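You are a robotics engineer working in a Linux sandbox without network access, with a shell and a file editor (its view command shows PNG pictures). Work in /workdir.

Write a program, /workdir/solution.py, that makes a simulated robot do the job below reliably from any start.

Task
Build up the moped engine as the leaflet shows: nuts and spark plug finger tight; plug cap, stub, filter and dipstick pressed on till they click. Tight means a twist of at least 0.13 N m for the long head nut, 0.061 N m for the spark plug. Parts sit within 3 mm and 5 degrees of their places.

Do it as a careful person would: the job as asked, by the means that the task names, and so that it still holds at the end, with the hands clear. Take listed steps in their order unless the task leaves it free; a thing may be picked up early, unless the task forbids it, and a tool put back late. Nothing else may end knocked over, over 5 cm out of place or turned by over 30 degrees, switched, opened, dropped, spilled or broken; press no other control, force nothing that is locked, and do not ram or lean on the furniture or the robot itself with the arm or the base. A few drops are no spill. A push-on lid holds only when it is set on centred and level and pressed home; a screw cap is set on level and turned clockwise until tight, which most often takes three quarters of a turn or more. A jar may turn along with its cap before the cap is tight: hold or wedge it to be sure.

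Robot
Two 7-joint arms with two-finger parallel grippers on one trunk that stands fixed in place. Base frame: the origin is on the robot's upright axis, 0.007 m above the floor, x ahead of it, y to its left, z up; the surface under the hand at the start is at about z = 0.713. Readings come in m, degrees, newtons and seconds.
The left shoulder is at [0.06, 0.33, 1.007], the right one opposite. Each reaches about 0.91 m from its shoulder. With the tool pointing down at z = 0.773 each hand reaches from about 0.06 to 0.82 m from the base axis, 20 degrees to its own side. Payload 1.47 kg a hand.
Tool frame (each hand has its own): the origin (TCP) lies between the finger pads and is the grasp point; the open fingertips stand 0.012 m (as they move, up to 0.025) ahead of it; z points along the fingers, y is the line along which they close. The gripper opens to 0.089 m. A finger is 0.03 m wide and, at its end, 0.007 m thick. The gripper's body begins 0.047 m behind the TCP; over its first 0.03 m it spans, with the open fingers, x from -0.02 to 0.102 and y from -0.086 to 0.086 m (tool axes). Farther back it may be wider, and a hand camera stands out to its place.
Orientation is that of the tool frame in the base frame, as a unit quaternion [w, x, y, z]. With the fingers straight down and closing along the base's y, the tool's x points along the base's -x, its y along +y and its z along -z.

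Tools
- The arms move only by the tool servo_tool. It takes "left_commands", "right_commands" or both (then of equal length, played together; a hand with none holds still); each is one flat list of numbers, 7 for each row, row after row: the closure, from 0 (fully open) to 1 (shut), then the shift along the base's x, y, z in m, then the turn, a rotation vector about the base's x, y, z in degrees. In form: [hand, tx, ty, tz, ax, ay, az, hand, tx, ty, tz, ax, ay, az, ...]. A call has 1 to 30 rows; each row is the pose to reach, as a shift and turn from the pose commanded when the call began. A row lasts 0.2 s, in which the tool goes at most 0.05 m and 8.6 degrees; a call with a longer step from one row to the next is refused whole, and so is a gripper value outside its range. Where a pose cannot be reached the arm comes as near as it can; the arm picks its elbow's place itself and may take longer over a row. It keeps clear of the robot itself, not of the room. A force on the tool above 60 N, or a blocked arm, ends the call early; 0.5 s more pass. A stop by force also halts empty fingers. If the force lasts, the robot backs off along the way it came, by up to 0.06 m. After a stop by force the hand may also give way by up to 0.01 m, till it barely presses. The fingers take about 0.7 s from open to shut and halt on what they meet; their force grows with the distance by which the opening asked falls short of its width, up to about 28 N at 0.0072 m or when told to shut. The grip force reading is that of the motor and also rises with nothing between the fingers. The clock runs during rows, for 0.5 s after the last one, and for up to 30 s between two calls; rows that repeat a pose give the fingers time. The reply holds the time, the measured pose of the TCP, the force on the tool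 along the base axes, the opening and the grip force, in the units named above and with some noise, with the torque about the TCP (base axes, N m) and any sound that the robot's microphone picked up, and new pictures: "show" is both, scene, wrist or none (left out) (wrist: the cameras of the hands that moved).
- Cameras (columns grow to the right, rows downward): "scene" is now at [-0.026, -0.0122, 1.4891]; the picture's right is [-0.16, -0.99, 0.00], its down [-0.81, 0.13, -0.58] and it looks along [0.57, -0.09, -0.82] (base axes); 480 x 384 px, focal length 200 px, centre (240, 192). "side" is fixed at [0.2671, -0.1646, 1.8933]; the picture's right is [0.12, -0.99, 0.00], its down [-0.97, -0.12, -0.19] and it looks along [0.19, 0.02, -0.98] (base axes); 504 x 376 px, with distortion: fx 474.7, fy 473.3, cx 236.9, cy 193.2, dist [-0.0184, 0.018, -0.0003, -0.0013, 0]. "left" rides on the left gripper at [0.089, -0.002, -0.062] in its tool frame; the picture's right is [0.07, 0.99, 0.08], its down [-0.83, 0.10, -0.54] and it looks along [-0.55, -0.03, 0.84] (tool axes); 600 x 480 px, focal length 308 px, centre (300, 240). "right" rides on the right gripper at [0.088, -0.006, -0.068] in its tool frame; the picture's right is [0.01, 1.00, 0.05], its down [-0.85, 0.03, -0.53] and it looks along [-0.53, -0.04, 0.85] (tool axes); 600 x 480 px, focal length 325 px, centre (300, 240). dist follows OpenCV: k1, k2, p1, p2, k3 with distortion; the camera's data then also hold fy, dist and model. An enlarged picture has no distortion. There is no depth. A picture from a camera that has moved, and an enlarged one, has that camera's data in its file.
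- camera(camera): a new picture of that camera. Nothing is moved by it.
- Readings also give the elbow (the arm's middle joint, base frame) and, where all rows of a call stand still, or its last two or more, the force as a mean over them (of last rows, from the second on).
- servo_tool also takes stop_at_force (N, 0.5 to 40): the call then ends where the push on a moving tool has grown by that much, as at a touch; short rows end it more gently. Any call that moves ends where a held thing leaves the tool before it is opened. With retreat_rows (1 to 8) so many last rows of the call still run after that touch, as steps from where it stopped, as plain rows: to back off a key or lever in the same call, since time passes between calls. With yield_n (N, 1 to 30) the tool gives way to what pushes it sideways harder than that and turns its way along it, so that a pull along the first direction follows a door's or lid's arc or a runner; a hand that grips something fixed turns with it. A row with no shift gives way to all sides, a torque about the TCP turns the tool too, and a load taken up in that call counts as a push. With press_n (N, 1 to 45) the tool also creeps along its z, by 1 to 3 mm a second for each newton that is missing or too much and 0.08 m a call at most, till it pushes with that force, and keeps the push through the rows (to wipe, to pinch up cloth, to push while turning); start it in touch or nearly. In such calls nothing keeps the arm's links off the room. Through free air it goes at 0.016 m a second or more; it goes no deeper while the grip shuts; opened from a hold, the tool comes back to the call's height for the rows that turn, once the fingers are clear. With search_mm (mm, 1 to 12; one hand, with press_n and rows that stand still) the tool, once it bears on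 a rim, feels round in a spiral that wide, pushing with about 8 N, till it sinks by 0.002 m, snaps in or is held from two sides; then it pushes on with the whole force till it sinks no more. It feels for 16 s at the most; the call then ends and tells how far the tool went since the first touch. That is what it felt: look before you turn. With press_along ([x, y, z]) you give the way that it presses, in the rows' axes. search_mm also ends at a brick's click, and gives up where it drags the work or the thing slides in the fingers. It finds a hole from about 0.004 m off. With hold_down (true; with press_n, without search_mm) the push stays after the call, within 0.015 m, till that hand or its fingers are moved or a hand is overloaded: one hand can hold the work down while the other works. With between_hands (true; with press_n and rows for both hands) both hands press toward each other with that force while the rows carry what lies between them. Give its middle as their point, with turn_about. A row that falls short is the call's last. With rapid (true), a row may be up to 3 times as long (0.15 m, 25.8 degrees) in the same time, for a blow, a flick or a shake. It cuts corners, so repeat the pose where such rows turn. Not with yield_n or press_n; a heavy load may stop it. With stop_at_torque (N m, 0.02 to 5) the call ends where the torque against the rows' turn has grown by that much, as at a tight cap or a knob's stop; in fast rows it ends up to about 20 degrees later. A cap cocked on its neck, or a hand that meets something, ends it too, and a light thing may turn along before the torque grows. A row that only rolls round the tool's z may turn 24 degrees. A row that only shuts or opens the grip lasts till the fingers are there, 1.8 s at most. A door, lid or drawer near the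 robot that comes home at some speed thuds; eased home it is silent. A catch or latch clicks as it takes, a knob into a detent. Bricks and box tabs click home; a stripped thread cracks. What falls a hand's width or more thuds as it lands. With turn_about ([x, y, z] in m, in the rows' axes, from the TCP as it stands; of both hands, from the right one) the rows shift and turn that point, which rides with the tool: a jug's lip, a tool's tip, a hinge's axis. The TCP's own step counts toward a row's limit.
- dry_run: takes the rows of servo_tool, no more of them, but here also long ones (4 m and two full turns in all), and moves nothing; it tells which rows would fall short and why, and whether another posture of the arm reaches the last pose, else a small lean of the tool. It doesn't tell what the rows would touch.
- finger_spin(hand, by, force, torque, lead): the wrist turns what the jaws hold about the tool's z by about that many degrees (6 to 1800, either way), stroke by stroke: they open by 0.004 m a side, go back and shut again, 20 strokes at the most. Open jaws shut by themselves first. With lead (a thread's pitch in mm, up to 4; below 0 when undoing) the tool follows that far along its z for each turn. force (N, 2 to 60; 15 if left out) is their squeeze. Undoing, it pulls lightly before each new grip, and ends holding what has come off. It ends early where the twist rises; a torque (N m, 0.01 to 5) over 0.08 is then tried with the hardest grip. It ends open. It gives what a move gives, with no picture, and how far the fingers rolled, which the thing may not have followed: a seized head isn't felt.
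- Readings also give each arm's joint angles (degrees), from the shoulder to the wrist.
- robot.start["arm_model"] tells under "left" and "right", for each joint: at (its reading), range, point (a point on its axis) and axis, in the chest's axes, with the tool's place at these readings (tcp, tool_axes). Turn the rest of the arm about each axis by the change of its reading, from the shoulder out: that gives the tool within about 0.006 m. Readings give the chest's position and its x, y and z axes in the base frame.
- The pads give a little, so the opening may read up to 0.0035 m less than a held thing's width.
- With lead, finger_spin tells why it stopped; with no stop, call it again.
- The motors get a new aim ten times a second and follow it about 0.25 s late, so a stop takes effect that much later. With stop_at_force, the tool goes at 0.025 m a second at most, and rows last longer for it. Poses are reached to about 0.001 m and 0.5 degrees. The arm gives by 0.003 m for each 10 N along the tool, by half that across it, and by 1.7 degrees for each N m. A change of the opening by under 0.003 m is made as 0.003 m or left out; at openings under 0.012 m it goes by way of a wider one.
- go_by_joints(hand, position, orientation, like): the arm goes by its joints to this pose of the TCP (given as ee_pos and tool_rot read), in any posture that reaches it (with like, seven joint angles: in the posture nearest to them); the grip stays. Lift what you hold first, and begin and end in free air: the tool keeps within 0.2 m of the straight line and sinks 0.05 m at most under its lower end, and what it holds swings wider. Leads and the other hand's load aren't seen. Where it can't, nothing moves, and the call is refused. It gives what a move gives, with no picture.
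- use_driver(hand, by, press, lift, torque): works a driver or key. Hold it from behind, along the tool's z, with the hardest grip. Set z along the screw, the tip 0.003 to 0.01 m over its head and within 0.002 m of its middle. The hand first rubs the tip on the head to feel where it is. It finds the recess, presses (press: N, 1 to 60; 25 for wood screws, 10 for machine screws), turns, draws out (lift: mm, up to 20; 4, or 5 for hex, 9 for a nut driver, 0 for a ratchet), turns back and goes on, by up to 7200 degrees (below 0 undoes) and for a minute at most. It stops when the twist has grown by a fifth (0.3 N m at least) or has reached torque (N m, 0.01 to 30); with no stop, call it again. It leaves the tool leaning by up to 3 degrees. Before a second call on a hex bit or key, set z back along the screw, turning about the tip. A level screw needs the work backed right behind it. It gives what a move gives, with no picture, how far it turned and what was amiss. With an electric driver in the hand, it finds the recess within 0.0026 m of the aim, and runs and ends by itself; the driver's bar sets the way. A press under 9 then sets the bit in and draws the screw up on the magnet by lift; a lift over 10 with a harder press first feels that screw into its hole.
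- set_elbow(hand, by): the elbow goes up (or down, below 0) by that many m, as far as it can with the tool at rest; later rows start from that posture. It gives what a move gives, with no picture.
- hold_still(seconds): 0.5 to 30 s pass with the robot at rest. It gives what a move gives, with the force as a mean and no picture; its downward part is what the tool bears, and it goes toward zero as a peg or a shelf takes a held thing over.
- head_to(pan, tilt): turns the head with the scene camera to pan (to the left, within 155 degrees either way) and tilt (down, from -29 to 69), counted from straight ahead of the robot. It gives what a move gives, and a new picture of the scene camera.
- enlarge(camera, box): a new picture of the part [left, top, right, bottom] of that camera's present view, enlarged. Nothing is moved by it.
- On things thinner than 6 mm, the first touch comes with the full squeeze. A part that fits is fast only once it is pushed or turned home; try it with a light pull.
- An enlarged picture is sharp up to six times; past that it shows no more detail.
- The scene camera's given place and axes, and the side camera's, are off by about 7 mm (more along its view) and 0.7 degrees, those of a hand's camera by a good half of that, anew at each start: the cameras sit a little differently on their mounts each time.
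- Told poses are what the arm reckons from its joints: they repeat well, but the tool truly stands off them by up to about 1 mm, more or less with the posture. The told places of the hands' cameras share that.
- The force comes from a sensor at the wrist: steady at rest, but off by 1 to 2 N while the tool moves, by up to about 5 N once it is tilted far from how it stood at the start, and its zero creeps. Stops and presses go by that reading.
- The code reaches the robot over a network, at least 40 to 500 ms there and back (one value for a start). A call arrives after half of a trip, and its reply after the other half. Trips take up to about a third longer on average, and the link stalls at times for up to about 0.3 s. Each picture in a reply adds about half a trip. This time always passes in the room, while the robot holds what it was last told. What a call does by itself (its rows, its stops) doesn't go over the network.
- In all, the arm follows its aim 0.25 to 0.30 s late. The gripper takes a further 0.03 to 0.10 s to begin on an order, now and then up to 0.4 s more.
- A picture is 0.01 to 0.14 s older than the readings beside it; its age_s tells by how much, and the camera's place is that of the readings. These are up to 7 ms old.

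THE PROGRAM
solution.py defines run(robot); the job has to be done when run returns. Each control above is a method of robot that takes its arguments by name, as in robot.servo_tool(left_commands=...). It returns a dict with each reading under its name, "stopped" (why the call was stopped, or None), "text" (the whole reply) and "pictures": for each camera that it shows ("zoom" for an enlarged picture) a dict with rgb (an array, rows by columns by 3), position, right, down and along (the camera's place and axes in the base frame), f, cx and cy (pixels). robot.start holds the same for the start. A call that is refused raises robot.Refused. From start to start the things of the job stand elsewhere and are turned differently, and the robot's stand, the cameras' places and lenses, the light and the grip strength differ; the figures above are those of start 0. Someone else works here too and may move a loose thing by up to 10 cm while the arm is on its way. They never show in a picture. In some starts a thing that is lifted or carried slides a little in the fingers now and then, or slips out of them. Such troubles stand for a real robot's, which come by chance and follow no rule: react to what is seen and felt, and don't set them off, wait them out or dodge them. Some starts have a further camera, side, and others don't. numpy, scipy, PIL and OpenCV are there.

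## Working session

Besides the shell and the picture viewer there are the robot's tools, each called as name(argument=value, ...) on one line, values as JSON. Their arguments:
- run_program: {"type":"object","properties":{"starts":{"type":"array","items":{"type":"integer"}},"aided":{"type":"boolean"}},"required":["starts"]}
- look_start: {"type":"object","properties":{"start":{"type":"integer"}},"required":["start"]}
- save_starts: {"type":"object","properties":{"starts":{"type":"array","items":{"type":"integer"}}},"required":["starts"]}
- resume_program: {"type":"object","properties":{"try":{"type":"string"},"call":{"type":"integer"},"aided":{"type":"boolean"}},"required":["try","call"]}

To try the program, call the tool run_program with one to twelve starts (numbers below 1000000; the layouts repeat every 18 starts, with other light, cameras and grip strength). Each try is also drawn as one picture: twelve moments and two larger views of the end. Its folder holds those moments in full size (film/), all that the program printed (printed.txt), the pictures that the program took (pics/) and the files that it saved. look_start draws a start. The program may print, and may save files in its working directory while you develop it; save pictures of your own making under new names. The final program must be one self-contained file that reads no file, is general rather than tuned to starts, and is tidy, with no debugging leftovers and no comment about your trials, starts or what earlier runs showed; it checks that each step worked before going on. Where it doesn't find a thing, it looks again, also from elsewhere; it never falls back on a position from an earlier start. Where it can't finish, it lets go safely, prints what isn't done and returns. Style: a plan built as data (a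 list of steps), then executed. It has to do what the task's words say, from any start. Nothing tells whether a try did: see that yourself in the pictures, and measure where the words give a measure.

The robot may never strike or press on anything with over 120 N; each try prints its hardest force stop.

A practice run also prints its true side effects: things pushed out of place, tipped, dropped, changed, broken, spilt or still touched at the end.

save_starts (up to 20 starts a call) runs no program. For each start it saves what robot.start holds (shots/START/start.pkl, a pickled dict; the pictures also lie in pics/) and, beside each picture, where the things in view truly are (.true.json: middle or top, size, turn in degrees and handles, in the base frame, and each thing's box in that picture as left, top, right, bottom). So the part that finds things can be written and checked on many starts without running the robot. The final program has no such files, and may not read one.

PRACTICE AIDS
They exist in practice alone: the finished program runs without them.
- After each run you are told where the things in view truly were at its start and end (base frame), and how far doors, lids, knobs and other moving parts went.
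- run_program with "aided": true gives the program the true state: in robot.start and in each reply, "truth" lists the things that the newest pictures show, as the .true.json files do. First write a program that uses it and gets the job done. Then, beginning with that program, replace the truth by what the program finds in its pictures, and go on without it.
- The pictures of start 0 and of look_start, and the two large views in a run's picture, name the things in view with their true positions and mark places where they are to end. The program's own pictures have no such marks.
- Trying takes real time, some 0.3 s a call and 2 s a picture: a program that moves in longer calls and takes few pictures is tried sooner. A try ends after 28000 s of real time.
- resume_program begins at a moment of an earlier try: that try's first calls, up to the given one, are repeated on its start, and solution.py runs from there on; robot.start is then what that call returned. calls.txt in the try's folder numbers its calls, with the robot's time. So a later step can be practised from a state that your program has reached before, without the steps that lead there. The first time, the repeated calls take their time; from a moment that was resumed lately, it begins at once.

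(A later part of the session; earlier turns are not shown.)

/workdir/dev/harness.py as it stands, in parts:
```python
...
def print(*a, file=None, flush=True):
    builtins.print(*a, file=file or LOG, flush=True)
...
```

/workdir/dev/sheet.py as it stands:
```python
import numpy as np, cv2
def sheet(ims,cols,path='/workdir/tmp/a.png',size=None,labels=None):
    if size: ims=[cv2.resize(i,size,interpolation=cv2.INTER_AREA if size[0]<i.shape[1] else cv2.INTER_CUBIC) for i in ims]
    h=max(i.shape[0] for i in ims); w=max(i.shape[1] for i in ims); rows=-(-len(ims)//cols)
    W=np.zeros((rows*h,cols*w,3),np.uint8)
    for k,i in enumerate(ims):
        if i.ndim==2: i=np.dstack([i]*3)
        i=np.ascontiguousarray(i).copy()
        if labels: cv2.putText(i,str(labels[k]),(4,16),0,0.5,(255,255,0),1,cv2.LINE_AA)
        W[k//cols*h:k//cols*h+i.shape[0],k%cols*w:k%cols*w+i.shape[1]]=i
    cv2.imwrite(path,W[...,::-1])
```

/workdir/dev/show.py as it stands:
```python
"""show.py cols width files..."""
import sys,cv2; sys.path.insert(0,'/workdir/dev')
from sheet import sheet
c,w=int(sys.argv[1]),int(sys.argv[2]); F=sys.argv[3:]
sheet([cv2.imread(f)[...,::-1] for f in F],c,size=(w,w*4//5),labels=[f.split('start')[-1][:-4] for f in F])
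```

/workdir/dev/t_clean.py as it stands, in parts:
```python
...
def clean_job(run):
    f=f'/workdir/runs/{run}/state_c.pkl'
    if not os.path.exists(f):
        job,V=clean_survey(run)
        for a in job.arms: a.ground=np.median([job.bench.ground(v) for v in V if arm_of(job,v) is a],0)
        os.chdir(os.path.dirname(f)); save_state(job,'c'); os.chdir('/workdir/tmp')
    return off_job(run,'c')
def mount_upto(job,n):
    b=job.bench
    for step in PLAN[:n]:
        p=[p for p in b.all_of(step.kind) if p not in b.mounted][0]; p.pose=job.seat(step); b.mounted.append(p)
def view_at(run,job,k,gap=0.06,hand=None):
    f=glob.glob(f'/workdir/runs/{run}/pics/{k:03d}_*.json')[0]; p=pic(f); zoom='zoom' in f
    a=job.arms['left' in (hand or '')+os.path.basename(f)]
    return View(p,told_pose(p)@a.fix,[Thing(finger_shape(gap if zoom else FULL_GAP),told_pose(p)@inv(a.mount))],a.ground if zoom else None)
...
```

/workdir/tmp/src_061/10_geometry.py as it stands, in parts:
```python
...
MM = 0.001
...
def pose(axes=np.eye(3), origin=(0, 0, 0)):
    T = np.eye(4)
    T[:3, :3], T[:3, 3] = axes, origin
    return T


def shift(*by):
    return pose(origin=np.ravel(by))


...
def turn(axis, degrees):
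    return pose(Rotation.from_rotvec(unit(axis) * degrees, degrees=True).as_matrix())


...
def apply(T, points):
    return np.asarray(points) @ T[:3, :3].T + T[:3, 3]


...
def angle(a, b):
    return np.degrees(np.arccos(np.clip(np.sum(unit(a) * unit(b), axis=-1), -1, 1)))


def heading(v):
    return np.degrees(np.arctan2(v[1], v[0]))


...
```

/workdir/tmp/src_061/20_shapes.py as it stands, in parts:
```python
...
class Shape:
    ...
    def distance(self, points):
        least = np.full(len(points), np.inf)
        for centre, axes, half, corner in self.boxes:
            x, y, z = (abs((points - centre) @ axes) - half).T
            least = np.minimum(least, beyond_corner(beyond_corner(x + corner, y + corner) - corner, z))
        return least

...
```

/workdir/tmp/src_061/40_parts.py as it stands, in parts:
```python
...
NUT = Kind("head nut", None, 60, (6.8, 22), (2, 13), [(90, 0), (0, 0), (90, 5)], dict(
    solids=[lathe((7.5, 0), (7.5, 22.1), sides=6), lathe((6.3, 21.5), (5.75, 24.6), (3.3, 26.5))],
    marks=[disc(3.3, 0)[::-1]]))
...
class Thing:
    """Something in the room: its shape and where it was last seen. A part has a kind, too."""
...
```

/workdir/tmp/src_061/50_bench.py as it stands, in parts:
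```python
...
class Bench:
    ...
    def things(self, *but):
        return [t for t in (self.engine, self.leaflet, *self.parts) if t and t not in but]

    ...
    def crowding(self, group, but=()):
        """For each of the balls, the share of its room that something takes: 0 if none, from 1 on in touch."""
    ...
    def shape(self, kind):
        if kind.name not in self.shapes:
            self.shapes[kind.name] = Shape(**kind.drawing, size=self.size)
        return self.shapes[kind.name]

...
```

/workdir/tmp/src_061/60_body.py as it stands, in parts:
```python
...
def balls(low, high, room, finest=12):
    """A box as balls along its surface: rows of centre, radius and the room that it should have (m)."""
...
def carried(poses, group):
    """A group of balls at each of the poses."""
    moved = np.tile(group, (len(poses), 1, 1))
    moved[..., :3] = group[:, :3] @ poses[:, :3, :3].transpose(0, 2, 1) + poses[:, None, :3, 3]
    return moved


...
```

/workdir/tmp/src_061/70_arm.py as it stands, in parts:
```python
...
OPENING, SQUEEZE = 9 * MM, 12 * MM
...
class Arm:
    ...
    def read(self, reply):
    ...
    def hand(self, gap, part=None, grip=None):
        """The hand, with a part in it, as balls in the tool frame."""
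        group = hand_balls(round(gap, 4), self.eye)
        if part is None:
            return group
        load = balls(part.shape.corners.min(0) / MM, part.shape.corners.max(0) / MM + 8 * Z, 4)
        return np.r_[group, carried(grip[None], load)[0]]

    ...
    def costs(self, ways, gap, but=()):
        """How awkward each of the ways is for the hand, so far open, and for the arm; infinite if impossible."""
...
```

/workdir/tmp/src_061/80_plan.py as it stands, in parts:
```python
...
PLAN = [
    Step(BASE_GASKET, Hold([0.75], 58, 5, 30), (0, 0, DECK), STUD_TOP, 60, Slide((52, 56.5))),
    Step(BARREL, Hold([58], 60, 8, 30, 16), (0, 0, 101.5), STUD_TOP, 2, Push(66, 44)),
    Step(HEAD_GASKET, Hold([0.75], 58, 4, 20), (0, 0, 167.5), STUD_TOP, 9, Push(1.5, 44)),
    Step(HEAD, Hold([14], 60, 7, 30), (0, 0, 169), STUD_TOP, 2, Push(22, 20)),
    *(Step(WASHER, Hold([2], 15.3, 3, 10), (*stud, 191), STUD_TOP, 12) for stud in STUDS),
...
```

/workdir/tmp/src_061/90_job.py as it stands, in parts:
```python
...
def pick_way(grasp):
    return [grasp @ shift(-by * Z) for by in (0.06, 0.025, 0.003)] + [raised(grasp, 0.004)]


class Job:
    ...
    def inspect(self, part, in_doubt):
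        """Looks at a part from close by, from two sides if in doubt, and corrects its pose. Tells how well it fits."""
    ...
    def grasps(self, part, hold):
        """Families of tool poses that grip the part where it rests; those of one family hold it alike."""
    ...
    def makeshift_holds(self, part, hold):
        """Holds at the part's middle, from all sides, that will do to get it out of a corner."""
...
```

View /workdir/runs/062_start148/film.png

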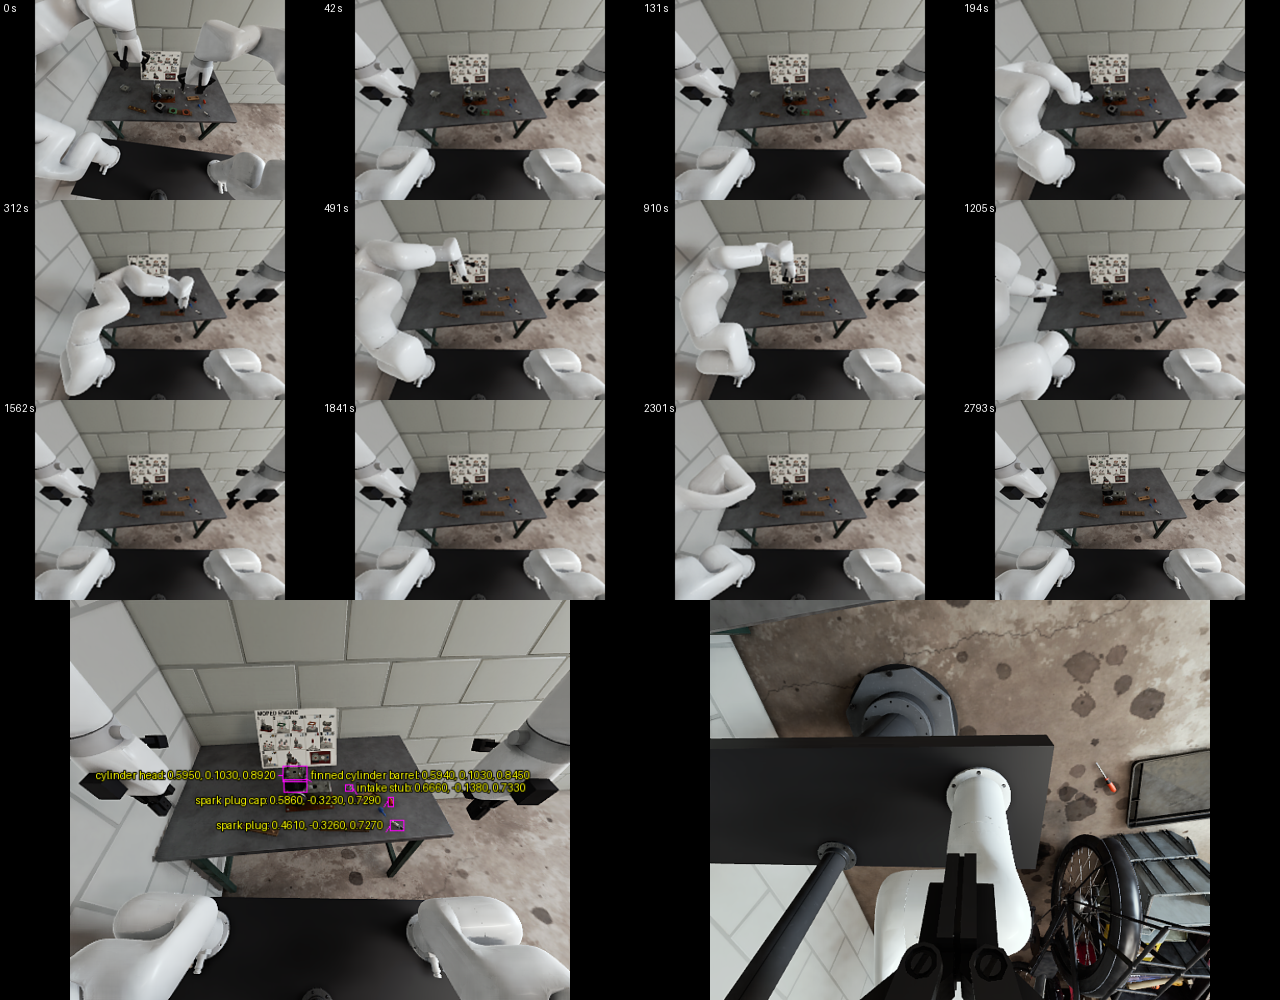

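save_starts(starts=[145,146,147,148,149])

```text
shots/145: start.pkl, pics/000_scene.true.json, pics/000_right.true.json, pics/000_left.true.json, pics/000_side.true.json
shots/146: start.pkl, pics/000_scene.true.json, pics/000_right.true.json, pics/000_left.true.json, pics/000_side.true.json
shots/147: start.pkl, pics/000_scene.true.json, pics/000_right.true.json, pics/000_left.true.json, pics/000_side.true.json
shots/148: start.pkl, pics/000_scene.true.json, pics/000_right.true.json, pics/000_left.true.json, pics/000_side.true.json
shots/149: start.pkl, pics/000_scene.true.json, pics/000_right.true.json, pics/000_left.true.json, pics/000_side.true.json
```

```bash
cd /workdir/runs/062_start148/pics && python /workdir/dev/show.py 6 260 $(for k in 481 484 487 490 583 586 645 648 651 664 667 670 726 729 732 735 739 742 760 763 805 808 811 814 857 860 872 875 936 939 1006 1009 1030 1033 1292 1297; do echo ${k}_zoom.png; done)
```

```text
(no output)
```

View /workdir/tmp/a.png

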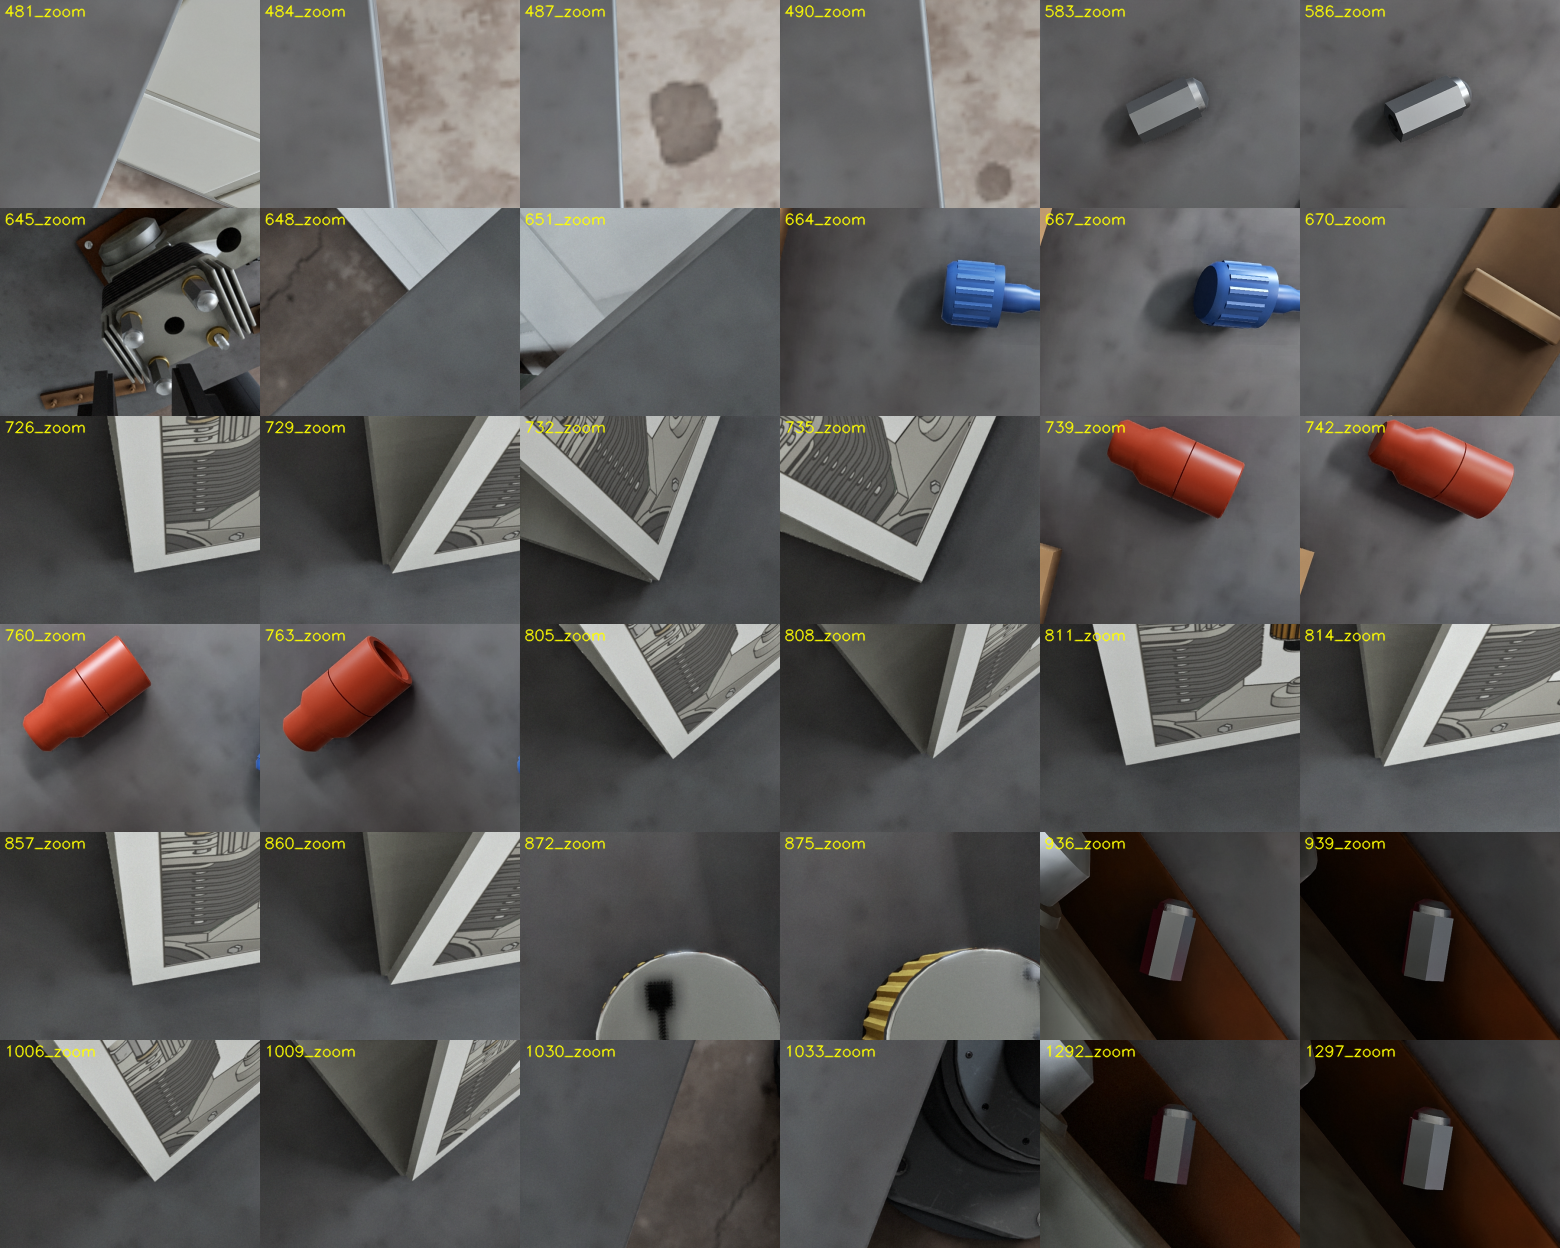

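```bash
cd /workdir && sed -n 70,137p src/60_body.py; sed -n 1,175p src/70_arm.py
```

```text
        self.high[3] = min(self.high[3], self.FOLDED)
        self.points, self.axes = apply(chest, model["point"]), unit(model["axis"]) @ chest[:3, :3].T
        self.tool = chest @ pose(Rotation.from_matrix(np.transpose(model["tool_axes"])).as_matrix(), model["tcp"])
        self.shoulder, self.sense = self.points[0], np.sign(self.axes[0, 2])

    def forward(self, joints):
        """The tool's poses, and the joints' points and axes."""
        T = np.tile(np.eye(4), (len(joints), 1, 1))
        points, axes = [], []
        for point, axis, by in zip(self.points, self.axes, np.radians(joints - self.at).T[:, :, None, None]):
            points.append(T[:, :3, :3] @ point + T[:, :3, 3])
            axes.append(T[:, :3, :3] @ axis)
            cross = np.cross(np.eye(3), axis)
            T[:, :3, :3] = T[:, :3, :3] @ (np.eye(3) + np.sin(by) * cross + (1 - np.cos(by)) * (cross @ cross))
            T[:, :3, 3] = points[-1] - T[:, :3, :3] @ point
        return T @ self.tool, np.stack(points, 1), np.stack(axes, 1)

    def rates(self, joints):
        T, points, axes = self.forward(joints)
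        return T, np.concatenate([np.cross(axes, T[:, None, :3, 3] - points), 0.25 * axes], 2)

    def solve(self, targets, joints, swivel=1.0, rounds=30):
        """Joint angles near the given ones that reach the targets, and whether they do."""
        joints, busy = np.array(joints, float), np.arange(len(joints))
        for _ in range(rounds):
            T, rates = self.rates(joints[busy])
            error = np.c_[targets[busy, :3, 3] - T[:, :3, 3], 0.25 * np.radians(turn_between(T, targets[busy]))]
            rates[:, 2] *= swivel
            step = rates @ np.linalg.solve(rates.transpose(0, 2, 1) @ rates + 1e-4 * np.eye(6), error[..., None])
            step = np.degrees(step[..., 0])
            joints[busy] += step / np.maximum(1, abs(step[:, :6]).max(1, keepdims=True) / 20)
            joints[:, :6] = joints.clip(self.low + 4, self.high - 4)[:, :6]
            busy = busy[norm(error, axis=1) > 0.3 * MM]
            if not len(busy):
                break
        return joints, ~np.isin(np.arange(len(joints)), busy)

    def postures(self, targets):
        """Ways to reach the targets: for each the number of its target, and its joint angles."""
        wrists = targets[:, :3, 3] - 0.25 * targets[:, :3, 2] - self.shoulder
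        seeds = np.array([(k, self.sense * heading(wrist) - swivel, 10, swivel, 100, roll, bend, 0)
                          for k, wrist in enumerate(wrists) if norm(wrist) < 0.73
                          for swivel in (0, -22, 22, -50, 50)
                          for roll, bend in ((0, 70), (0, -30), (-100, 60), (100, 60))]).reshape(-1, 8)
        index = seeds[:, 0].astype(int)
        if not len(index):
            return index, seeds[:, 1:]
        joints, reached = self.solve(targets[index], seeds[:, 1:], swivel=0)
        joints[:, 6] = (joints[:, 6] + 180) % 360 - 180
        index, joints = index[reached], joints[reached]
        distinct = np.unique(np.c_[index, joints // 15], axis=0, return_index=True)[1]
        return index[distinct], joints[distinct]

    def strain(self, joints):
        """0 for an easy posture, 1 where a joint is at its end or the arm can hardly move some way."""
        slack = np.minimum(joints - self.low, self.high - joints).min(1)
        agility = np.linalg.svd(self.rates(joints)[1], compute_uv=False)[:, -1]
        return np.maximum(1 - slack / 20, 1 - agility / 0.1).clip(0)

    def links(self, joints):
        _, points, axes = self.forward(joints)
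        links = np.zeros((len(joints), len(self.LINKS), 5))
        for k, (joint, offsets, radius) in enumerate(self.LINKS):
            links[:, k, :3] = points[:, joint] + sum(self.sense * by * MM * axes[:, a] for a, by in offsets.items())
            links[:, k, 3:] = radius * MM, 60 * MM
        return links


# ---------------------------------------------------------------- moving an arm

OPENING, SQUEEZE = 9 * MM, 12 * MM
FULL_PUSH = 45
LET_SLIP = "left the tool"
CHANCE = np.random.default_rng(0)


class Slipped(Trouble):
    """What the hand held has left it."""


class Refusal(Trouble):
    """The robot would not do as it was asked."""


def between(A, B, share):
    """The pose that far along the straight way from A to B."""
    change = Rotation.from_rotvec(share * turn_between(A, B), degrees=True).as_matrix()
    return pose(change @ A[:3, :3], A[:3, 3] + share * (B - A)[:3, 3])


def shortest_path(nodes, is_free):
    """The postures that lead from the first node to the second along free edges, if there are any."""
    lengths = abs(nodes[:, None] - nodes).max(2) + 0.2 * norm(nodes[:, None] - nodes, axis=2) + 40
    free, path = set(), [0]
    while path[-1] != 1:
        a, b = path[-1], dijkstra(lengths, indices=1, return_predecessors=True)[1][path[-1]]
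        if b < 0:
            return []
        if (a, b) in free or is_free(np.linspace(nodes[a], nodes[b], int(lengths[a, b] / 5))):
            free.add((a, b))
            path.append(b)
        else:
            lengths[a, b] = lengths[b, a] = np.inf
            path = [0]
    return list(nodes[path[1:]])


def closure(gap):
    return float(np.clip(1 - gap / FULL_GAP, 0, 1))


class Arm:
    """One arm with its hand and camera: what it last read, and the ways to move it."""

    def __init__(self, robot, bench, name):
        self.robot, self.bench, self.name, self.side = robot, bench, name, 1 if name == "left" else -1
        start = robot.start
        self.chain = Chain(start["arm_model"][name], pose(np.transpose(start["chest axes"]), start["chest position"]))
        self.read(start)
        self.lens = start["pictures"][name]
        self.mounts, self.fix = [inv(self.tool) @ told_pose(self.lens)], np.eye(4)
        self.eye = tuple(self.mounts[0][:3, 3])
        self.aim, self.closure, self.parked = self.tool, closure(self.gap), self.bulk()
        self.held = self.grip = self.held_width = self.other = self.ground = None

    def read(self, reply):
        self.joints, self.force, self.torque, self.gap, (w, x, y, z), position = (
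            np.array(reply[f"{self.name}_{key}"])[()]
            for key in ("joint angles", "wrist_force", "torque", "finger_gap", "tool_rot", "ee_pos"))
        self.force = np.array(reply.get(f"{self.name}_mean force", self.force))
        self.tool = pose(Rotation.from_quat([x, y, z, w]).as_matrix(), position)
        for sound in re.findall("click|snap|pop", str(reply.get("heard"))):
            self.bench.clicked = sound != "pop"

    def call(self, control, aim=None, **arguments):
        """Runs a control and tells why it stopped early, if it did. Keeps track of the aim and of what is held."""
        try:
            reply = getattr(self.robot, control)(**arguments)
        except self.robot.Refused as refusal:
            raise Refusal(f"the {self.name} arm refused: {refusal}")
        self.read(reply)
        stopped = reply["stopped"] or ""
        if LET_SLIP in stopped:
            self.read(self.robot.hold_still(seconds=0.5))
        arrived = aim is not None and not stopped and norm((aim - self.tool)[:3, 3]) < 2 * MM
        self.aim = between(aim, self.tool, 0.4) if arrived else self.tool
        if self.held:
            self.held.pose = self.tool @ self.grip
            if self.gap < self.held_width - 5 * MM:
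                part, self.held = self.held, None
                part.pose = raised(part.pose, self.bench.height - part.bottom)
                raise Slipped(f"the {part.kind.name} slipped out")
        return stopped

    # ---- looking

    @property
    def mount(self):
        """The camera's told pose in the tool frame."""
        mounts = np.array(self.mounts)
        return pose(Rotation.from_matrix(mounts[:, :3, :3]).mean().as_matrix(), mounts[:, :3, 3].mean(0))

    def adjust(self, views, correction):
        """Corrects the camera's pose, for these views and all later ones."""
        self.fix = self.fix @ correction
        for view in views:
            view.camera = view.camera @ correction

    def look(self, points=None):
        """A view from where the hand is: the whole picture, or as much of it as shows the points."""
        if points is None:
            picture = self.robot.camera(camera=self.name)["pictures"][self.name]
        else:
            whole = View(self.lens, self.tool @ self.mount @ self.fix)
            pixels = whole.project(points)
            half = whole.size * np.clip((np.ptp(pixels, axis=0) / whole.size).max(), 0.2, 1) / 2
            middle = ((pixels.min(0) + pixels.max(0)) / 2).clip(half, whole.size - half)
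            box = np.r_[middle - half, middle + half].round(2).tolist()
            picture = self.robot.enlarge(camera=self.name, box=box)["pictures"]["zoom"]
        self.mounts.append(inv(self.tool) @ told_pose(picture))
        self.tool = told_pose(picture) @ inv(self.mount)
        fingers = Thing(finger_shape(self.gap), self.tool)
        return View(picture, told_pose(picture) @ self.fix, [fingers], None if points is None else self.ground)

    # ---- room to move

    def hand(self, gap, part=None, grip=None):
        """The hand, with a part in it, as balls in the tool frame."""
        group = hand_balls(round(gap, 4), self.eye)
        if part is None:
            return group
        load = balls(part.shape.corners.min(0) / MM, part.shape.corners.max(0) / MM + 8 * Z, 4)
        return np.r_[group, carried(grip[None], load)[0]]

    def bulk(self):
        """The arm with its hand, as it stands, as a few balls."""
        return np.r_[self.chain.links(self.joints[None])[0, :, :4], [[*apply(self.tool, -0.07 * Z), 0.11]]]

    def link_crowding(self, joints):
        """How near the arm's links come to the room and to the other, parked arm, for each link in each posture."""
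        links, others = self.chain.links(joints), self.other.parked
        gaps = norm(links[:, :, None, :3] - others[:, :3], axis=3) - others[:, 3] - links[:, :, None, 3]
        return np.maximum(self.bench.crowding(links, [self.held]), 1 - gaps.min(2) / 0.15)

    def postures(self, ways):
        """For each way, a list of tool poses, the easiest joint angles to begin it in, and how hard it is then."""
        ways = np.array(ways)
        index, first = self.chain.postures(ways[:, 0])
        joints, hardness = first, np.zeros(len(index))
        for k in range(ways.shape[1] if len(index) else 0):
            joints, reached = self.chain.solve(ways[index, k], joints)
            hardness = np.max([hardness, self.chain.strain(joints), self.link_crowding(joints).max(1), ~reached], 0)
        cost = np.where(hardness < 0.8, hardness ** 2, np.inf)
        cost += abs(first[:, 2]) / 500 + abs(first[:, 4]) / 1000 + abs(first - self.joints).max(1, initial=0) / 1500
        chosen, costs = np.zeros((len(ways), 7)), np.full(len(ways), np.inf)
        order = np.argsort(-cost)
        chosen[index[order]], costs[index[order]] = first[order], cost[order]
        return chosen, costs

    def costs(self, ways, gap, but=()):
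        """How awkward each of the ways is for the hand, so far open, and for the arm; infinite if impossible."""
        ways, hand = np.array(ways), self.hand(gap)
        costs, live = np.zeros(len(ways)), np.arange(len(ways))
        for poses in ways.transpose(1, 0, 2, 3)[::-1]:
            costs[live] = np.maximum(costs[live], self.bench.crowding(carried(poses[live], hand), but).max(1))
            live = live[costs[live] < 0.85]
        total = np.full(len(ways), np.inf)
        if len(live):
            total[live] = costs[live] ** 2 + self.postures(ways[live])[1]
        return total

    def lifted(self, joints):
        """Postures with the hand higher than in this one, and nearer to the shoulder where it has to be."""
        T = self.chain.forward(joints[None])[0][0]
        inward = unit((self.chain.shoulder - T[:3, 3]) * (1, 1, 0))
        found = []
        for rise in (0.06, 0.16, max(0.22, self.bench.height + 0.4 - T[2, 3])):
            targets = np.array([shift(rise * Z + by * inward) @ T for by in (0, 0.04, 0.1, 0.18, -0.08)])
            options, reached = self.chain.solve(targets, np.tile(joints, (len(targets), 1)), swivel=0)
            found += list(options[reached & (self.chain.strain(options) < 0.75)][:1])
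        return found

    def route(self, goal):
```

```bash
cd /workdir && export OMP_NUM_THREADS=1; cat > dev/t_148.py <<'E'
exec(open('/workdir/dev/t_clean.py').read())
run='062_start148'; job=clean_job(run); b=job.bench; mount_upto(job,11)
b.parts=[p for p in b.parts if p.kind is not NUT or p in b.mounted]
note=lambda *a,**k: None
V=[view_at(run,job,k,hand='left') for k in (936,939)]
sh=b.shape(NUT); part=Thing(sh,shift(0.653,0.05,0.73)@turn(Y,90)@shift(-sh.middle),NUT); b.parts.append(part)
job.view_of=lambda p:V[0]; job.view_from=lambda *a:V[1]
s=job.inspect(part,True); print(s,part.middle,(part.bottom-b.height)/MM,heading(part.pose[:,2]),apply(inv(b.engine.pose),part.middle)/b.size,b.size)
print('leaflet',b.leaflet.pose[:3,3],heading(b.leaflet.pose[:,0]))
step=PLAN[11]
names={id(t):(t.kind.name if t.kind else n) for t,n in [(b.engine,'engine'),(b.leaflet,'leaflet'),(b.table,'table'),(b.walls,'walls')]+[(p,'') for p in b.parts]}
def blame(T,balls):
    H=carried(T[None],balls)[0]; out=[]
    for t in [b.table,b.walls]+b.things(part):
        c=1-(t.distance(H[:,:3])-H[:,3])/H[:,4]
        if c.max()>0.5: out.append((names[id(t)],float(c.max().round(2)),(balls[c.argmax(),:3]/MM).round().tolist()))
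    return out
if __name__=='__main__':
  for hold in (step.hold,*job.makeshift_holds(part,step.hold)):
    G=np.array(list(job.grasps(part,hold))).reshape(-1,4,4); w=hold.width*b.size; a=job.arms[1]
    c=b.crowding(carried(G,a.hand(w+OPENING)),[part]).max(1); print('skew',hold.skew,round(hold.width))
    for k in np.argsort(c)[:3]: print('   ',round(c[k],2),round(angle(G[k][:3,2],-Z)),G[k][:3,0].round(1),[float(x.costs([pick_way(G[k])],w+OPENING,[part])[0].round(2)) for x in job.arms],blame(G[k],a.hand(w+OPENING)))
E
time python dev/t_148.py
```

```text
  lies 89.7 -0.6
0.7549212490984157 [0.6454 0.0516 0.7237] 0.0 46.6708272599547 [60.4934 47.9263  6.6114] 0.0009362754571920061
leaflet [0.8209 0.1071 0.7202] 4.742398847316595
skew 0 15
    2.6 54 [-0.4 -0.4  0.8] [inf, inf] [('table', 0.67, [-13.0, 14.0, 22.0]), ('engine', 2.6, [12.0, 22.0, -9.0]), ('air filter', 1.0, [-8.0, 0.0, -59.0])]
    3.02 54 [-0.4 -0.4  0.8] [inf, inf] [('table', 0.67, [-13.0, 14.0, 22.0]), ('engine', 3.02, [13.0, 16.0, 22.0]), ('air filter', 1.0, [-8.0, 0.0, -59.0])]
    3.15 42 [-0.5 -0.5  0.7] [inf, inf] [('table', 0.66, [-13.0, 14.0, 22.0]), ('engine', 3.15, [10.0, 32.0, -23.0]), ('cylinder barrel', 0.53, [82.0, -2.0, -62.0])]
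skew 0 15
    3.44 10 [-0.7 -0.7  0.2] [inf, inf] [('table', 0.79, [-13.0, 14.0, 22.0]), ('engine', 3.44, [-2.0, 53.0, -38.0]), ('cylinder barrel', 3.22, [26.0, 43.0, -89.0]), ('base gasket', 1.48, [8.0, 40.0, -59.0]), ('copper head gasket', 1.53, [26.0, 43.0, -122.0]), ('cylinder head', 2.67, [26.0, 43.0, -138.0]), ('washer', 1.04, [26.0, 43.0, -138.0]), ('head nut', 0.73, [26.0, 43.0, -138.0])]
    3.44 10 [ 0.7  0.7 -0.2] [inf, inf] [('table', 0.79, [13.0, 14.0, 22.0]), ('engine', 3.44, [2.0, -53.0, -38.0]), ('cylinder barrel', 3.22, [-26.0, -43.0, -89.0]), ('base gasket', 1.48, [-8.0, -40.0, -59.0]), ('copper head gasket', 1.53, [-26.0, -43.0, -122.0]), ('cylinder head', 2.67, [-26.0, -43.0, -138.0]), ('washer', 1.04, [-26.0, -43.0, -138.0]), ('head nut', 0.73, [-26.0, -43.0, -138.0])]
    3.5 54 [-0.4 -0.4  0.8] [inf, inf] [('table', 0.67, [-13.0, 14.0, 22.0]), ('engine', 3.5, [13.0, 16.0, 22.0]), ('air filter', 1.12, [-40.0, 0.0, -97.0])]
skew 90 27
    3.94 10 [-0.7  0.7  0.2] [inf, inf] [('table', 0.68, [-13.0, 19.0, 22.0]), ('engine', 3.94, [12.0, -27.0, 12.0]), ('cylinder barrel', 3.36, [82.0, -2.0, -62.0]), ('base gasket', 2.14, [82.0, -2.0, -62.0])]
    3.94 10 [ 0.7 -0.7 -0.2] [inf, inf] [('table', 0.68, [13.0, 19.0, 22.0]), ('engine', 3.94, [-12.0, 27.0, 12.0]), ('cylinder barrel', 1.41, [-40.0, 0.0, -97.0]), ('cylinder head', 0.55, [-40.0, 0.0, -113.0])]
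    4.47 54 [-0.4  0.4  0.8] [inf, inf] [('table', 0.61, [-13.0, 19.0, 22.0]), ('engine', 4.47, [13.0, -22.0, 22.0])]
skew 30 24
    4.3 30 [-0.2 -0.8  0.5] [inf, inf] [('table', 0.61, [-13.0, 18.0, 22.0]), ('engine', 4.3, [12.0, 26.0, 12.0]), ('cylinder barrel', 3.22, [26.0, 43.0, -89.0]), ('base gasket', 2.08, [-8.0, 40.0, -78.0]), ('copper head gasket', 1.73, [26.0, 43.0, -138.0]), ('cylinder head', 2.27, [26.0, 43.0, -138.0])]
    4.3 30 [ 0.2  0.8 -0.5] [inf, inf] [('table', 0.61, [13.0, 18.0, 22.0]), ('engine', 4.3, [-12.0, -26.0, 12.0]), ('cylinder barrel', 3.22, [-26.0, -43.0, -89.0]), ('base gasket', 2.08, [8.0, -40.0, -78.0]), ('copper head gasket', 1.73, [-26.0, -43.0, -138.0]), ('cylinder head', 2.27, [-26.0, -43.0, -138.0])]
    4.5 20 [ 0.2  0.9 -0.3] [inf, inf] [('table', 0.65, [13.0, 18.0, 22.0]), ('engine', 4.5, [-10.0, -37.0, -23.0]), ('cylinder barrel', 3.37, [-2.0, -57.0, -87.0]), ('base gasket', 1.81, [8.0, -40.0, -78.0]), ('copper head gasket', 1.85, [9.0, -43.0, -138.0]), ('cylinder head', 2.72, [-26.0, -43.0, -138.0]), ('washer', 1.0, [-26.0, -26.0, -138.0]), ('head nut', 0.69, [-26.0, -26.0, -138.0])]
skew -30 24
    2.65 54 [-0.6 -0.2  0.8] [inf, inf] [('table', 0.62, [-13.0, 18.0, 22.0]), ('engine', 2.65, [13.0, 21.0, 22.0]), ('air filter', 1.0, [-8.0, 40.0, -59.0])]
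    3.2 42 [-0.7 -0.2  0.7] [inf, inf] [('table', 0.6, [-13.0, 18.0, 22.0]), ('engine', 3.2, [13.0, 21.0, 22.0]), ('cylinder barrel', 1.07, [82.0, -2.0, -62.0])]
    3.31 20 [-0.9 -0.3  0.3] [inf, inf] [('table', 0.65, [-13.0, 18.0, 22.0]), ('engine', 3.31, [10.0, 37.0, -23.0]), ('cylinder barrel', 0.73, [82.0, -2.0, -62.0])]
skew 60 28
    4.47 54 [-0.2  0.6  0.8] [inf, inf] [('table', 0.6, [-13.0, 20.0, 21.0]), ('engine', 4.47, [-2.0, -58.0, -51.0])]
    4.59 42 [-0.2  0.7  0.7] [inf, inf] [('table', 0.57, [-13.0, 20.0, 21.0]), ('engine', 4.59, [10.0, -39.0, -24.0]), ('cylinder barrel', 1.52, [82.0, -2.0, -62.0])]
    4.81 30 [-0.2  0.8  0.5] [inf, inf] [('table', 0.57, [-13.0, 20.0, 21.0]), ('engine', 4.81, [10.0, -39.0, -24.0]), ('cylinder barrel', 2.07, [82.0, -2.0, -62.0])]
skew -60 28
    2.53 10 [ 1.  -0.2 -0.2] [inf, inf] [('table', 0.66, [13.0, 20.0, 21.0]), ('engine', 2.53, [-13.0, 23.0, 21.0]), ('cylinder barrel', 1.64, [-40.0, -13.0, -97.0]), ('copper head gasket', 0.52, [-40.0, -13.0, -113.0]), ('cylinder head', 0.63, [-40.0, -13.0, -113.0])]
    2.57 10 [-1.   0.2  0.2] [inf, inf] [('table', 0.66, [-13.0, 20.0, 21.0]), ('engine', 2.53, [13.0, -23.0, 21.0]), ('cylinder barrel', 2.57, [82.0, -2.0, -62.0]), ('base gasket', 2.04, [82.0, -2.0, -62.0])]
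    2.8 0 [-1.   0.2 -0. ] [inf, inf] [('table', 0.74, [-13.0, 20.0, 21.0]), ('engine', 2.8, [12.0, 28.0, -16.0]), ('cylinder barrel', 2.16, [26.0, 9.0, -122.0]), ('base gasket', 1.93, [82.0, -2.0, -62.0]), ('copper head gasket', 1.62, [26.0, 26.0, -138.0]), ('cylinder head', 2.03, [26.0, 9.0, -138.0]), ('washer', 0.64, [26.0, 26.0, -138.0])]
real	0m59.130s
user	0m58.740s
sys	0m0.304s
```

```bash
cd /workdir && cat dev/harness.py; ls dev/m_*; cat dev/m_drop3.py; cat dev/m_first.py
```

```text
import pickle, base64, zlib, time, traceback, io
np.set_printoptions(suppress=True, linewidth=200, precision=4)
DEV = dict(n=0, t=0, k=0, t0=time.time())
import builtins
LOG = open('log.txt', 'w')
def print(*a, file=None, flush=True):
    builtins.print(*a, file=file or LOG, flush=True)
class Spy:
    def __init__(self, robot): self._r = robot; self.start = robot.start; self.Refused = robot.Refused; self.log = open('spy.txt', 'w')
    def __getattr__(self, name):
        f = getattr(self._r, name)
        def g(**kw):
            DEV['n'] += 1
            try: r = f(**kw)
            except self._r.Refused as ex:
                print(f"  [{DEV['n']}] {name} REFUSED {ex}", np.round(kw.get('like', 0)), [a.joints.round() for a in DEV['job'].arms]); DEV['n'] -= 1; raise
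            DEV['t'] = r.get('time_s', DEV['t']); DEV['truth'] = r.get('truth') or DEV.get('truth')
            h = kw.get('hand') or ('left' if 'left_commands' in kw else 'right')
            short = {k: (np.round(v[-7:], 4).tolist(), len(v) // 7) if k.endswith('commands') else np.round(v, 3).tolist() if isinstance(v, list) else v for k, v in kw.items()}
            std = ('text', 'pictures', 'truth', 'time_s', 'chest position', 'chest axes', 'head pan, tilt')
            extra = {k: v for k, v in r.items() if k not in std and not k.startswith(('left_', 'right_', 'stopped ')) and 'joints allow' not in k and k != 'stops so far' and v is not None}
            own = {k[len(h) + 1:]: v for k, v in r.items() if k.startswith(h + '_') and 'elbow' not in k}
            print(DEV['n'], DEV['t'], name, short, '->', own, extra, file=self.log, flush=True)
            if name not in ('camera', 'enlarge', 'head_to') and extra: print(f"  [{DEV['n']}]", ' | '.join(f"{'' if k == 'stopped' else k + ': '}{str(v).split('; the commanded')[0]}" for k, v in extra.items()).replace('the force on the tool changed by as much as was asked', 'F').replace('stopped in ', '').replace('it sank and bears again, or is held from two sides', 'SANK').replace(f'the {h} tool went since the first touch', 'went').replace('the twist at the wrist rose to the torque asked for', 'TIGHT'))
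            if name == 'go_by_joints' and abs(np.array(kw['like']) - own['joint angles']).max() > 12: print('  POSTURE', short['like'], own['joint angles'])
            return r
        return g
def note(tag, thing, fit, views, frame=np.eye(4), screens=None):
    DEV['k'] += 1; name = f"n{DEV['n']:04d}_{DEV['k']:03d}_{tag}"
    if fit is not None:
        d = (apply(fit.pose, thing.shape.middle) - thing.middle) @ frame[:3, :3] / MM
        print(f"  {name} {fit.score:.2f}", d.round(1), (turn_between(thing.pose, fit.pose) @ frame[:3, :3]).round(1) if tag == 'grip' else round(angle(fit.pose[:3, 2], Z), 1) if tag == 'after' else '')
    v = views[-1]; im = np.ascontiguousarray(v.rgb).copy()
    for T, col in ((thing.pose, (255, 0, 255)),) + (((fit.pose, (0, 255, 0)),) if fit is not None else ()):
        for u, w in outline(thing.shape, T, v, 2500 if thing.kind is None else 400, DEV['job'].bench.things(thing) if screens is None else screens)[1]: im[int(w), int(u)] = col
    cv2.imwrite(name + '.jpg', im[..., ::-1], [1, 92])
    pickle.dump(dict(tag=tag, kind=thing.kind and thing.kind.name, pose=thing.pose, fit=fit and tuple(fit), frame=frame, size=DEV['job'].bench.size,
                     things=[(t.kind and t.kind.name, t.pose) for t in DEV['job'].bench.things(thing)], engine=DEV['job'].bench.engine.pose, truth=DEV.get('truth'), mounted=[(t.kind.name, t.pose) for t in DEV['job'].bench.mounted],
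                     views=[dict(rgb=x.rgb, f=x.f, cx=x.centre[0], cy=x.centre[1], camera=x.camera, tool=x.screens[0].pose, gap=2 * abs(x.screens[0].shape.corners[:8, 1]).min()) for x in views]), open(name + '.pkl', 'wb'))
def save_state(job, tag):
    b = job.bench
    def th(t, drawing): return (t.shape.radius / Shape(**drawing).radius, t.pose)
    st = dict(grounds=[a.ground for a in job.arms], parked=[a.parked for a in job.arms], sightings=b.sightings, size=b.size, table=b.table.pose, engine=b.engine.pose, surveyed=b.surveyed, leaflet=th(b.leaflet, LEAFLET), parts=[(p.kind.name, *th(p, p.kind.drawing)) for p in b.parts],
              mounted=[b.parts.index(p) for p in job.bench.mounted], arms=[(a.mount, a.fix, a.closure, a.eye, a.lens['f'], vars(a.chain)) for a in job.arms], n=DEV['n'])
    pickle.dump(st, open(f'state_{tag}.pkl', 'wb'))
def load_state(robot, st):
    K = {k.name: k for k in globals().values() if isinstance(k, Kind)}
    job = Job.__new__(Job); job.robot = robot; b = job.bench = Bench(); b.size = st['size']; b.surveyed = st.get('surveyed', st['engine'])
    b.table, b.walls = Thing(Shape(**TABLE, size=MM), st['table']), Thing(Shape(**WALLS, size=MM), st['table'])
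    b.engine, b.leaflet = Thing(Shape(**ENGINE, size=b.size), st['engine']), Thing(Shape(**LEAFLET, size=st['leaflet'][0]), st['leaflet'][1])
    b.parts = [Thing(Shape(**K[n].drawing, size=s), T, K[n]) for n, s, T in st['parts']]
    job.bench.mounted = [b.parts[k] for k in st['mounted']]; job.arms = []; DEV['n'] = st['n']; r = robot.hold_still(seconds=0.5)
    for name, (mount, fix, cl, eye, f, chain) in zip(('right', 'left'), st['arms']):
        a = Arm.__new__(Arm); a.robot, a.bench, a.name, a.side = robot, b, name, 1 if name == 'left' else -1
        a.chain = Chain.__new__(Chain); vars(a.chain).update(chain); a.read(r); a.lens = dict(rgb=np.zeros((480, 600, 3), 'u1'), f=f, cx=300, cy=240)
        a.mounts, a.fix, a.eye, a.closure, a.held, a.grip = [mount] * 20, fix, eye, cl, None, None; a.aim = a.tool; a.ground = st.get("grounds", [None] * 2)[len(job.arms)]; a.parked = st['parked'][len(job.arms)] if 'parked' in st else a.bulk(); job.arms.append(a)
    job.arms[0].other, job.arms[1].other = job.arms[::-1]
    job.last, job.setbacks, job.rest, job.searched = job.arms[0], 0, None, []; b.sightings = st.get('sightings', {}); b.racks = [p for p in b.parts if p.is_rack]
    return job
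def begin(robot):
    robot = Spy(robot)
    if STATE: job = DEV['job'] = load_state(robot, pickle.loads(zlib.decompress(base64.b64decode(STATE))))
    else:
        job = DEV['job'] = Job(robot); job.persist(job.survey); save_state(job, 0)
        print('survey', DEV['n'], DEV['t'], round(job.bench.size / MM, 3), job.bench.engine.pose[:3, 3], len(job.bench.parts))
    return job
def steps(job, upto=99):
    for k in range(len(job.bench.mounted), min(upto, len(PLAN))):
        print(f"STEP {k} {PLAN[k].kind.name} call {DEV['n']} t {DEV['t']} real {time.time() - DEV['t0']:.0f}", flush=True)
        try: job.persist(job.fit, PLAN[k])
        except Trouble as ex:
            print('TROUBLE', ex, [f.name for f in traceback.extract_tb(ex.__traceback__)]); return False
        except Exception:
            print('CRASH', traceback.format_exc()); return False
        save_state(job, k + 1)
    for arm in (job.last, job.last.other): arm.park()
    print('DONE', DEV['n'], DEV['t'])
    return True
import fcntl, ctypes, os
cv2.setNumThreads(1)
def _gate(first, last):
    f0, f1 = getattr(Bench, first), getattr(Job, last)
    def a(*args):
        if not DEV.get('lock'): DEV['lock'] = open(f'/tmp/gate{os.getpid() // 7 % 3}', 'w'); fcntl.flock(DEV['lock'], fcntl.LOCK_EX)
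        return f0(*args)
    def b(*args):
        try: return f1(*args)
        finally: View.blurred_edges.cache_clear(); ctypes.CDLL('libc.so.6').malloc_trim(0); DEV.get('lock') and DEV.pop('lock').close()
    setattr(Bench, first, a); setattr(Job, last, b)
_gate('find_engine', 'survey')
dev/m_drop.py
dev/m_drop2.py
dev/m_drop3.py
dev/m_first.py
dev/m_gask.py
dev/m_hand.py
dev/m_leaf.py
dev/m_nut.py
dev/m_pinch.py
dev/m_round.py
dev/m_servo.py
dev/m_survey.py
dev/m_tip.py
dev/m_x.py
NAMES={'cylinder barrel':'finned cylinder barrel','washer':'thick washer','head nut':'long head nut','plug cap':'spark plug cap','dipstick':'oil dipstick'}
def run(robot):
    job = begin(robot); rng = np.random.default_rng(int(robot.start['left_ee_pos'][0] * 1e4)); pick, swing = Job.pick, Arm.swing; S = dict(left=0, way=None)
    def picking(self, arm, part, grasp, hold):
        S['way'] = None; pick(self, arm, part, grasp, hold)
        if S['left']: S['way'] = rng.uniform(0.01, 0.22)
    def dropping(arm, goal, splits=4):
        if arm.held and S['way'] is not None:
            J = np.linspace(arm.joints, goal, 200); P = arm.chain.forward(J)[0]; s = np.r_[0, np.cumsum(norm(np.diff(P[:, :3, 3], axis=0), axis=1))]
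            way, S['way'] = S['way'], None
            if s[-1] > way:
                a, b = np.searchsorted(s, (way - 0.05, way + 0.02)).clip(0, 199); S['left'] -= 1
                if a > 10: swing(arm, J[a])
                n = int(max(np.ceil((s[b] - s[a]) / 0.035), np.ceil(norm(turn_between(P[a], P[b])) / 12), 2))
                rows = [[arm.closure if k < n - 1 else closure(arm.gap + OPENING), *(T - P[a])[:3, 3], *turn_between(P[a], T)] for k, T in enumerate(P[np.linspace(a, b, n + 1)[1:].astype(int)])]
                arm.closure = rows[-1][0]; part = arm.held
                arm.call('servo_tool', **{arm.name + '_commands': np.ravel(rows).tolist()}, rapid=True)
                arm.held = None; print('  DROPPED', round(way / MM), (part.middle - job.bench.height * Z).round(3)); part.pose = raised(part.pose, job.bench.height - part.bottom)
                raise Slipped('dropped')
            swing(arm, goal, splits); S['way'] = way - s[-1]
        else: swing(arm, goal, splits)
    Job.pick, Arm.swing = picking, dropping
    for k, step in enumerate(PLAN):
        if k in (6, 7, 10, 11): job.bench.mounted.append(Thing(job.bench.shape(WASHER), job.bench.engine.pose @ shift(0.03 * Z), WASHER)); job.bench.parts.append(job.bench.mounted[-1]); continue
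        if type(step.fasten) is Screw and k != 12: step = step._replace(fasten=None, seat=(*step.seat[:2], step.seat[2] + 6), loose=2)
        print(f"STEP {k} {step.kind.name} call {DEV['n']} t {DEV['t']} real {time.time() - DEV['t0']:.0f}", flush=True)
        job.setbacks, job.searched, S['left'] = 0, [], 2 if k in (8, 9, 14) else 0 if k < 4 else 1
        most = S['left'] + 5
        try:
            while job.setbacks < most:
                try: job.fit(step); break
                except Trouble as ex: job.setback(ex); job.let_go()
            else:
                job.overview(); print('TROUBLE gave up', [(t['centre'], t.get('tilt')) for t in DEV['truth'] if t['name'] == NAMES.get(step.kind.name, step.kind.name)])
                if k in (1, 3): return
                job.bench.mounted.append(Thing(job.bench.shape(WASHER), job.bench.engine.pose @ shift(0.03 * Z), WASHER)); job.bench.parts.append(job.bench.mounted[-1])
        except Exception: print('CRASH', traceback.format_exc()); return
        save_state(job, k + 1)
    print('DONE')
def run(robot):
    job = begin(robot); steps(job)
```

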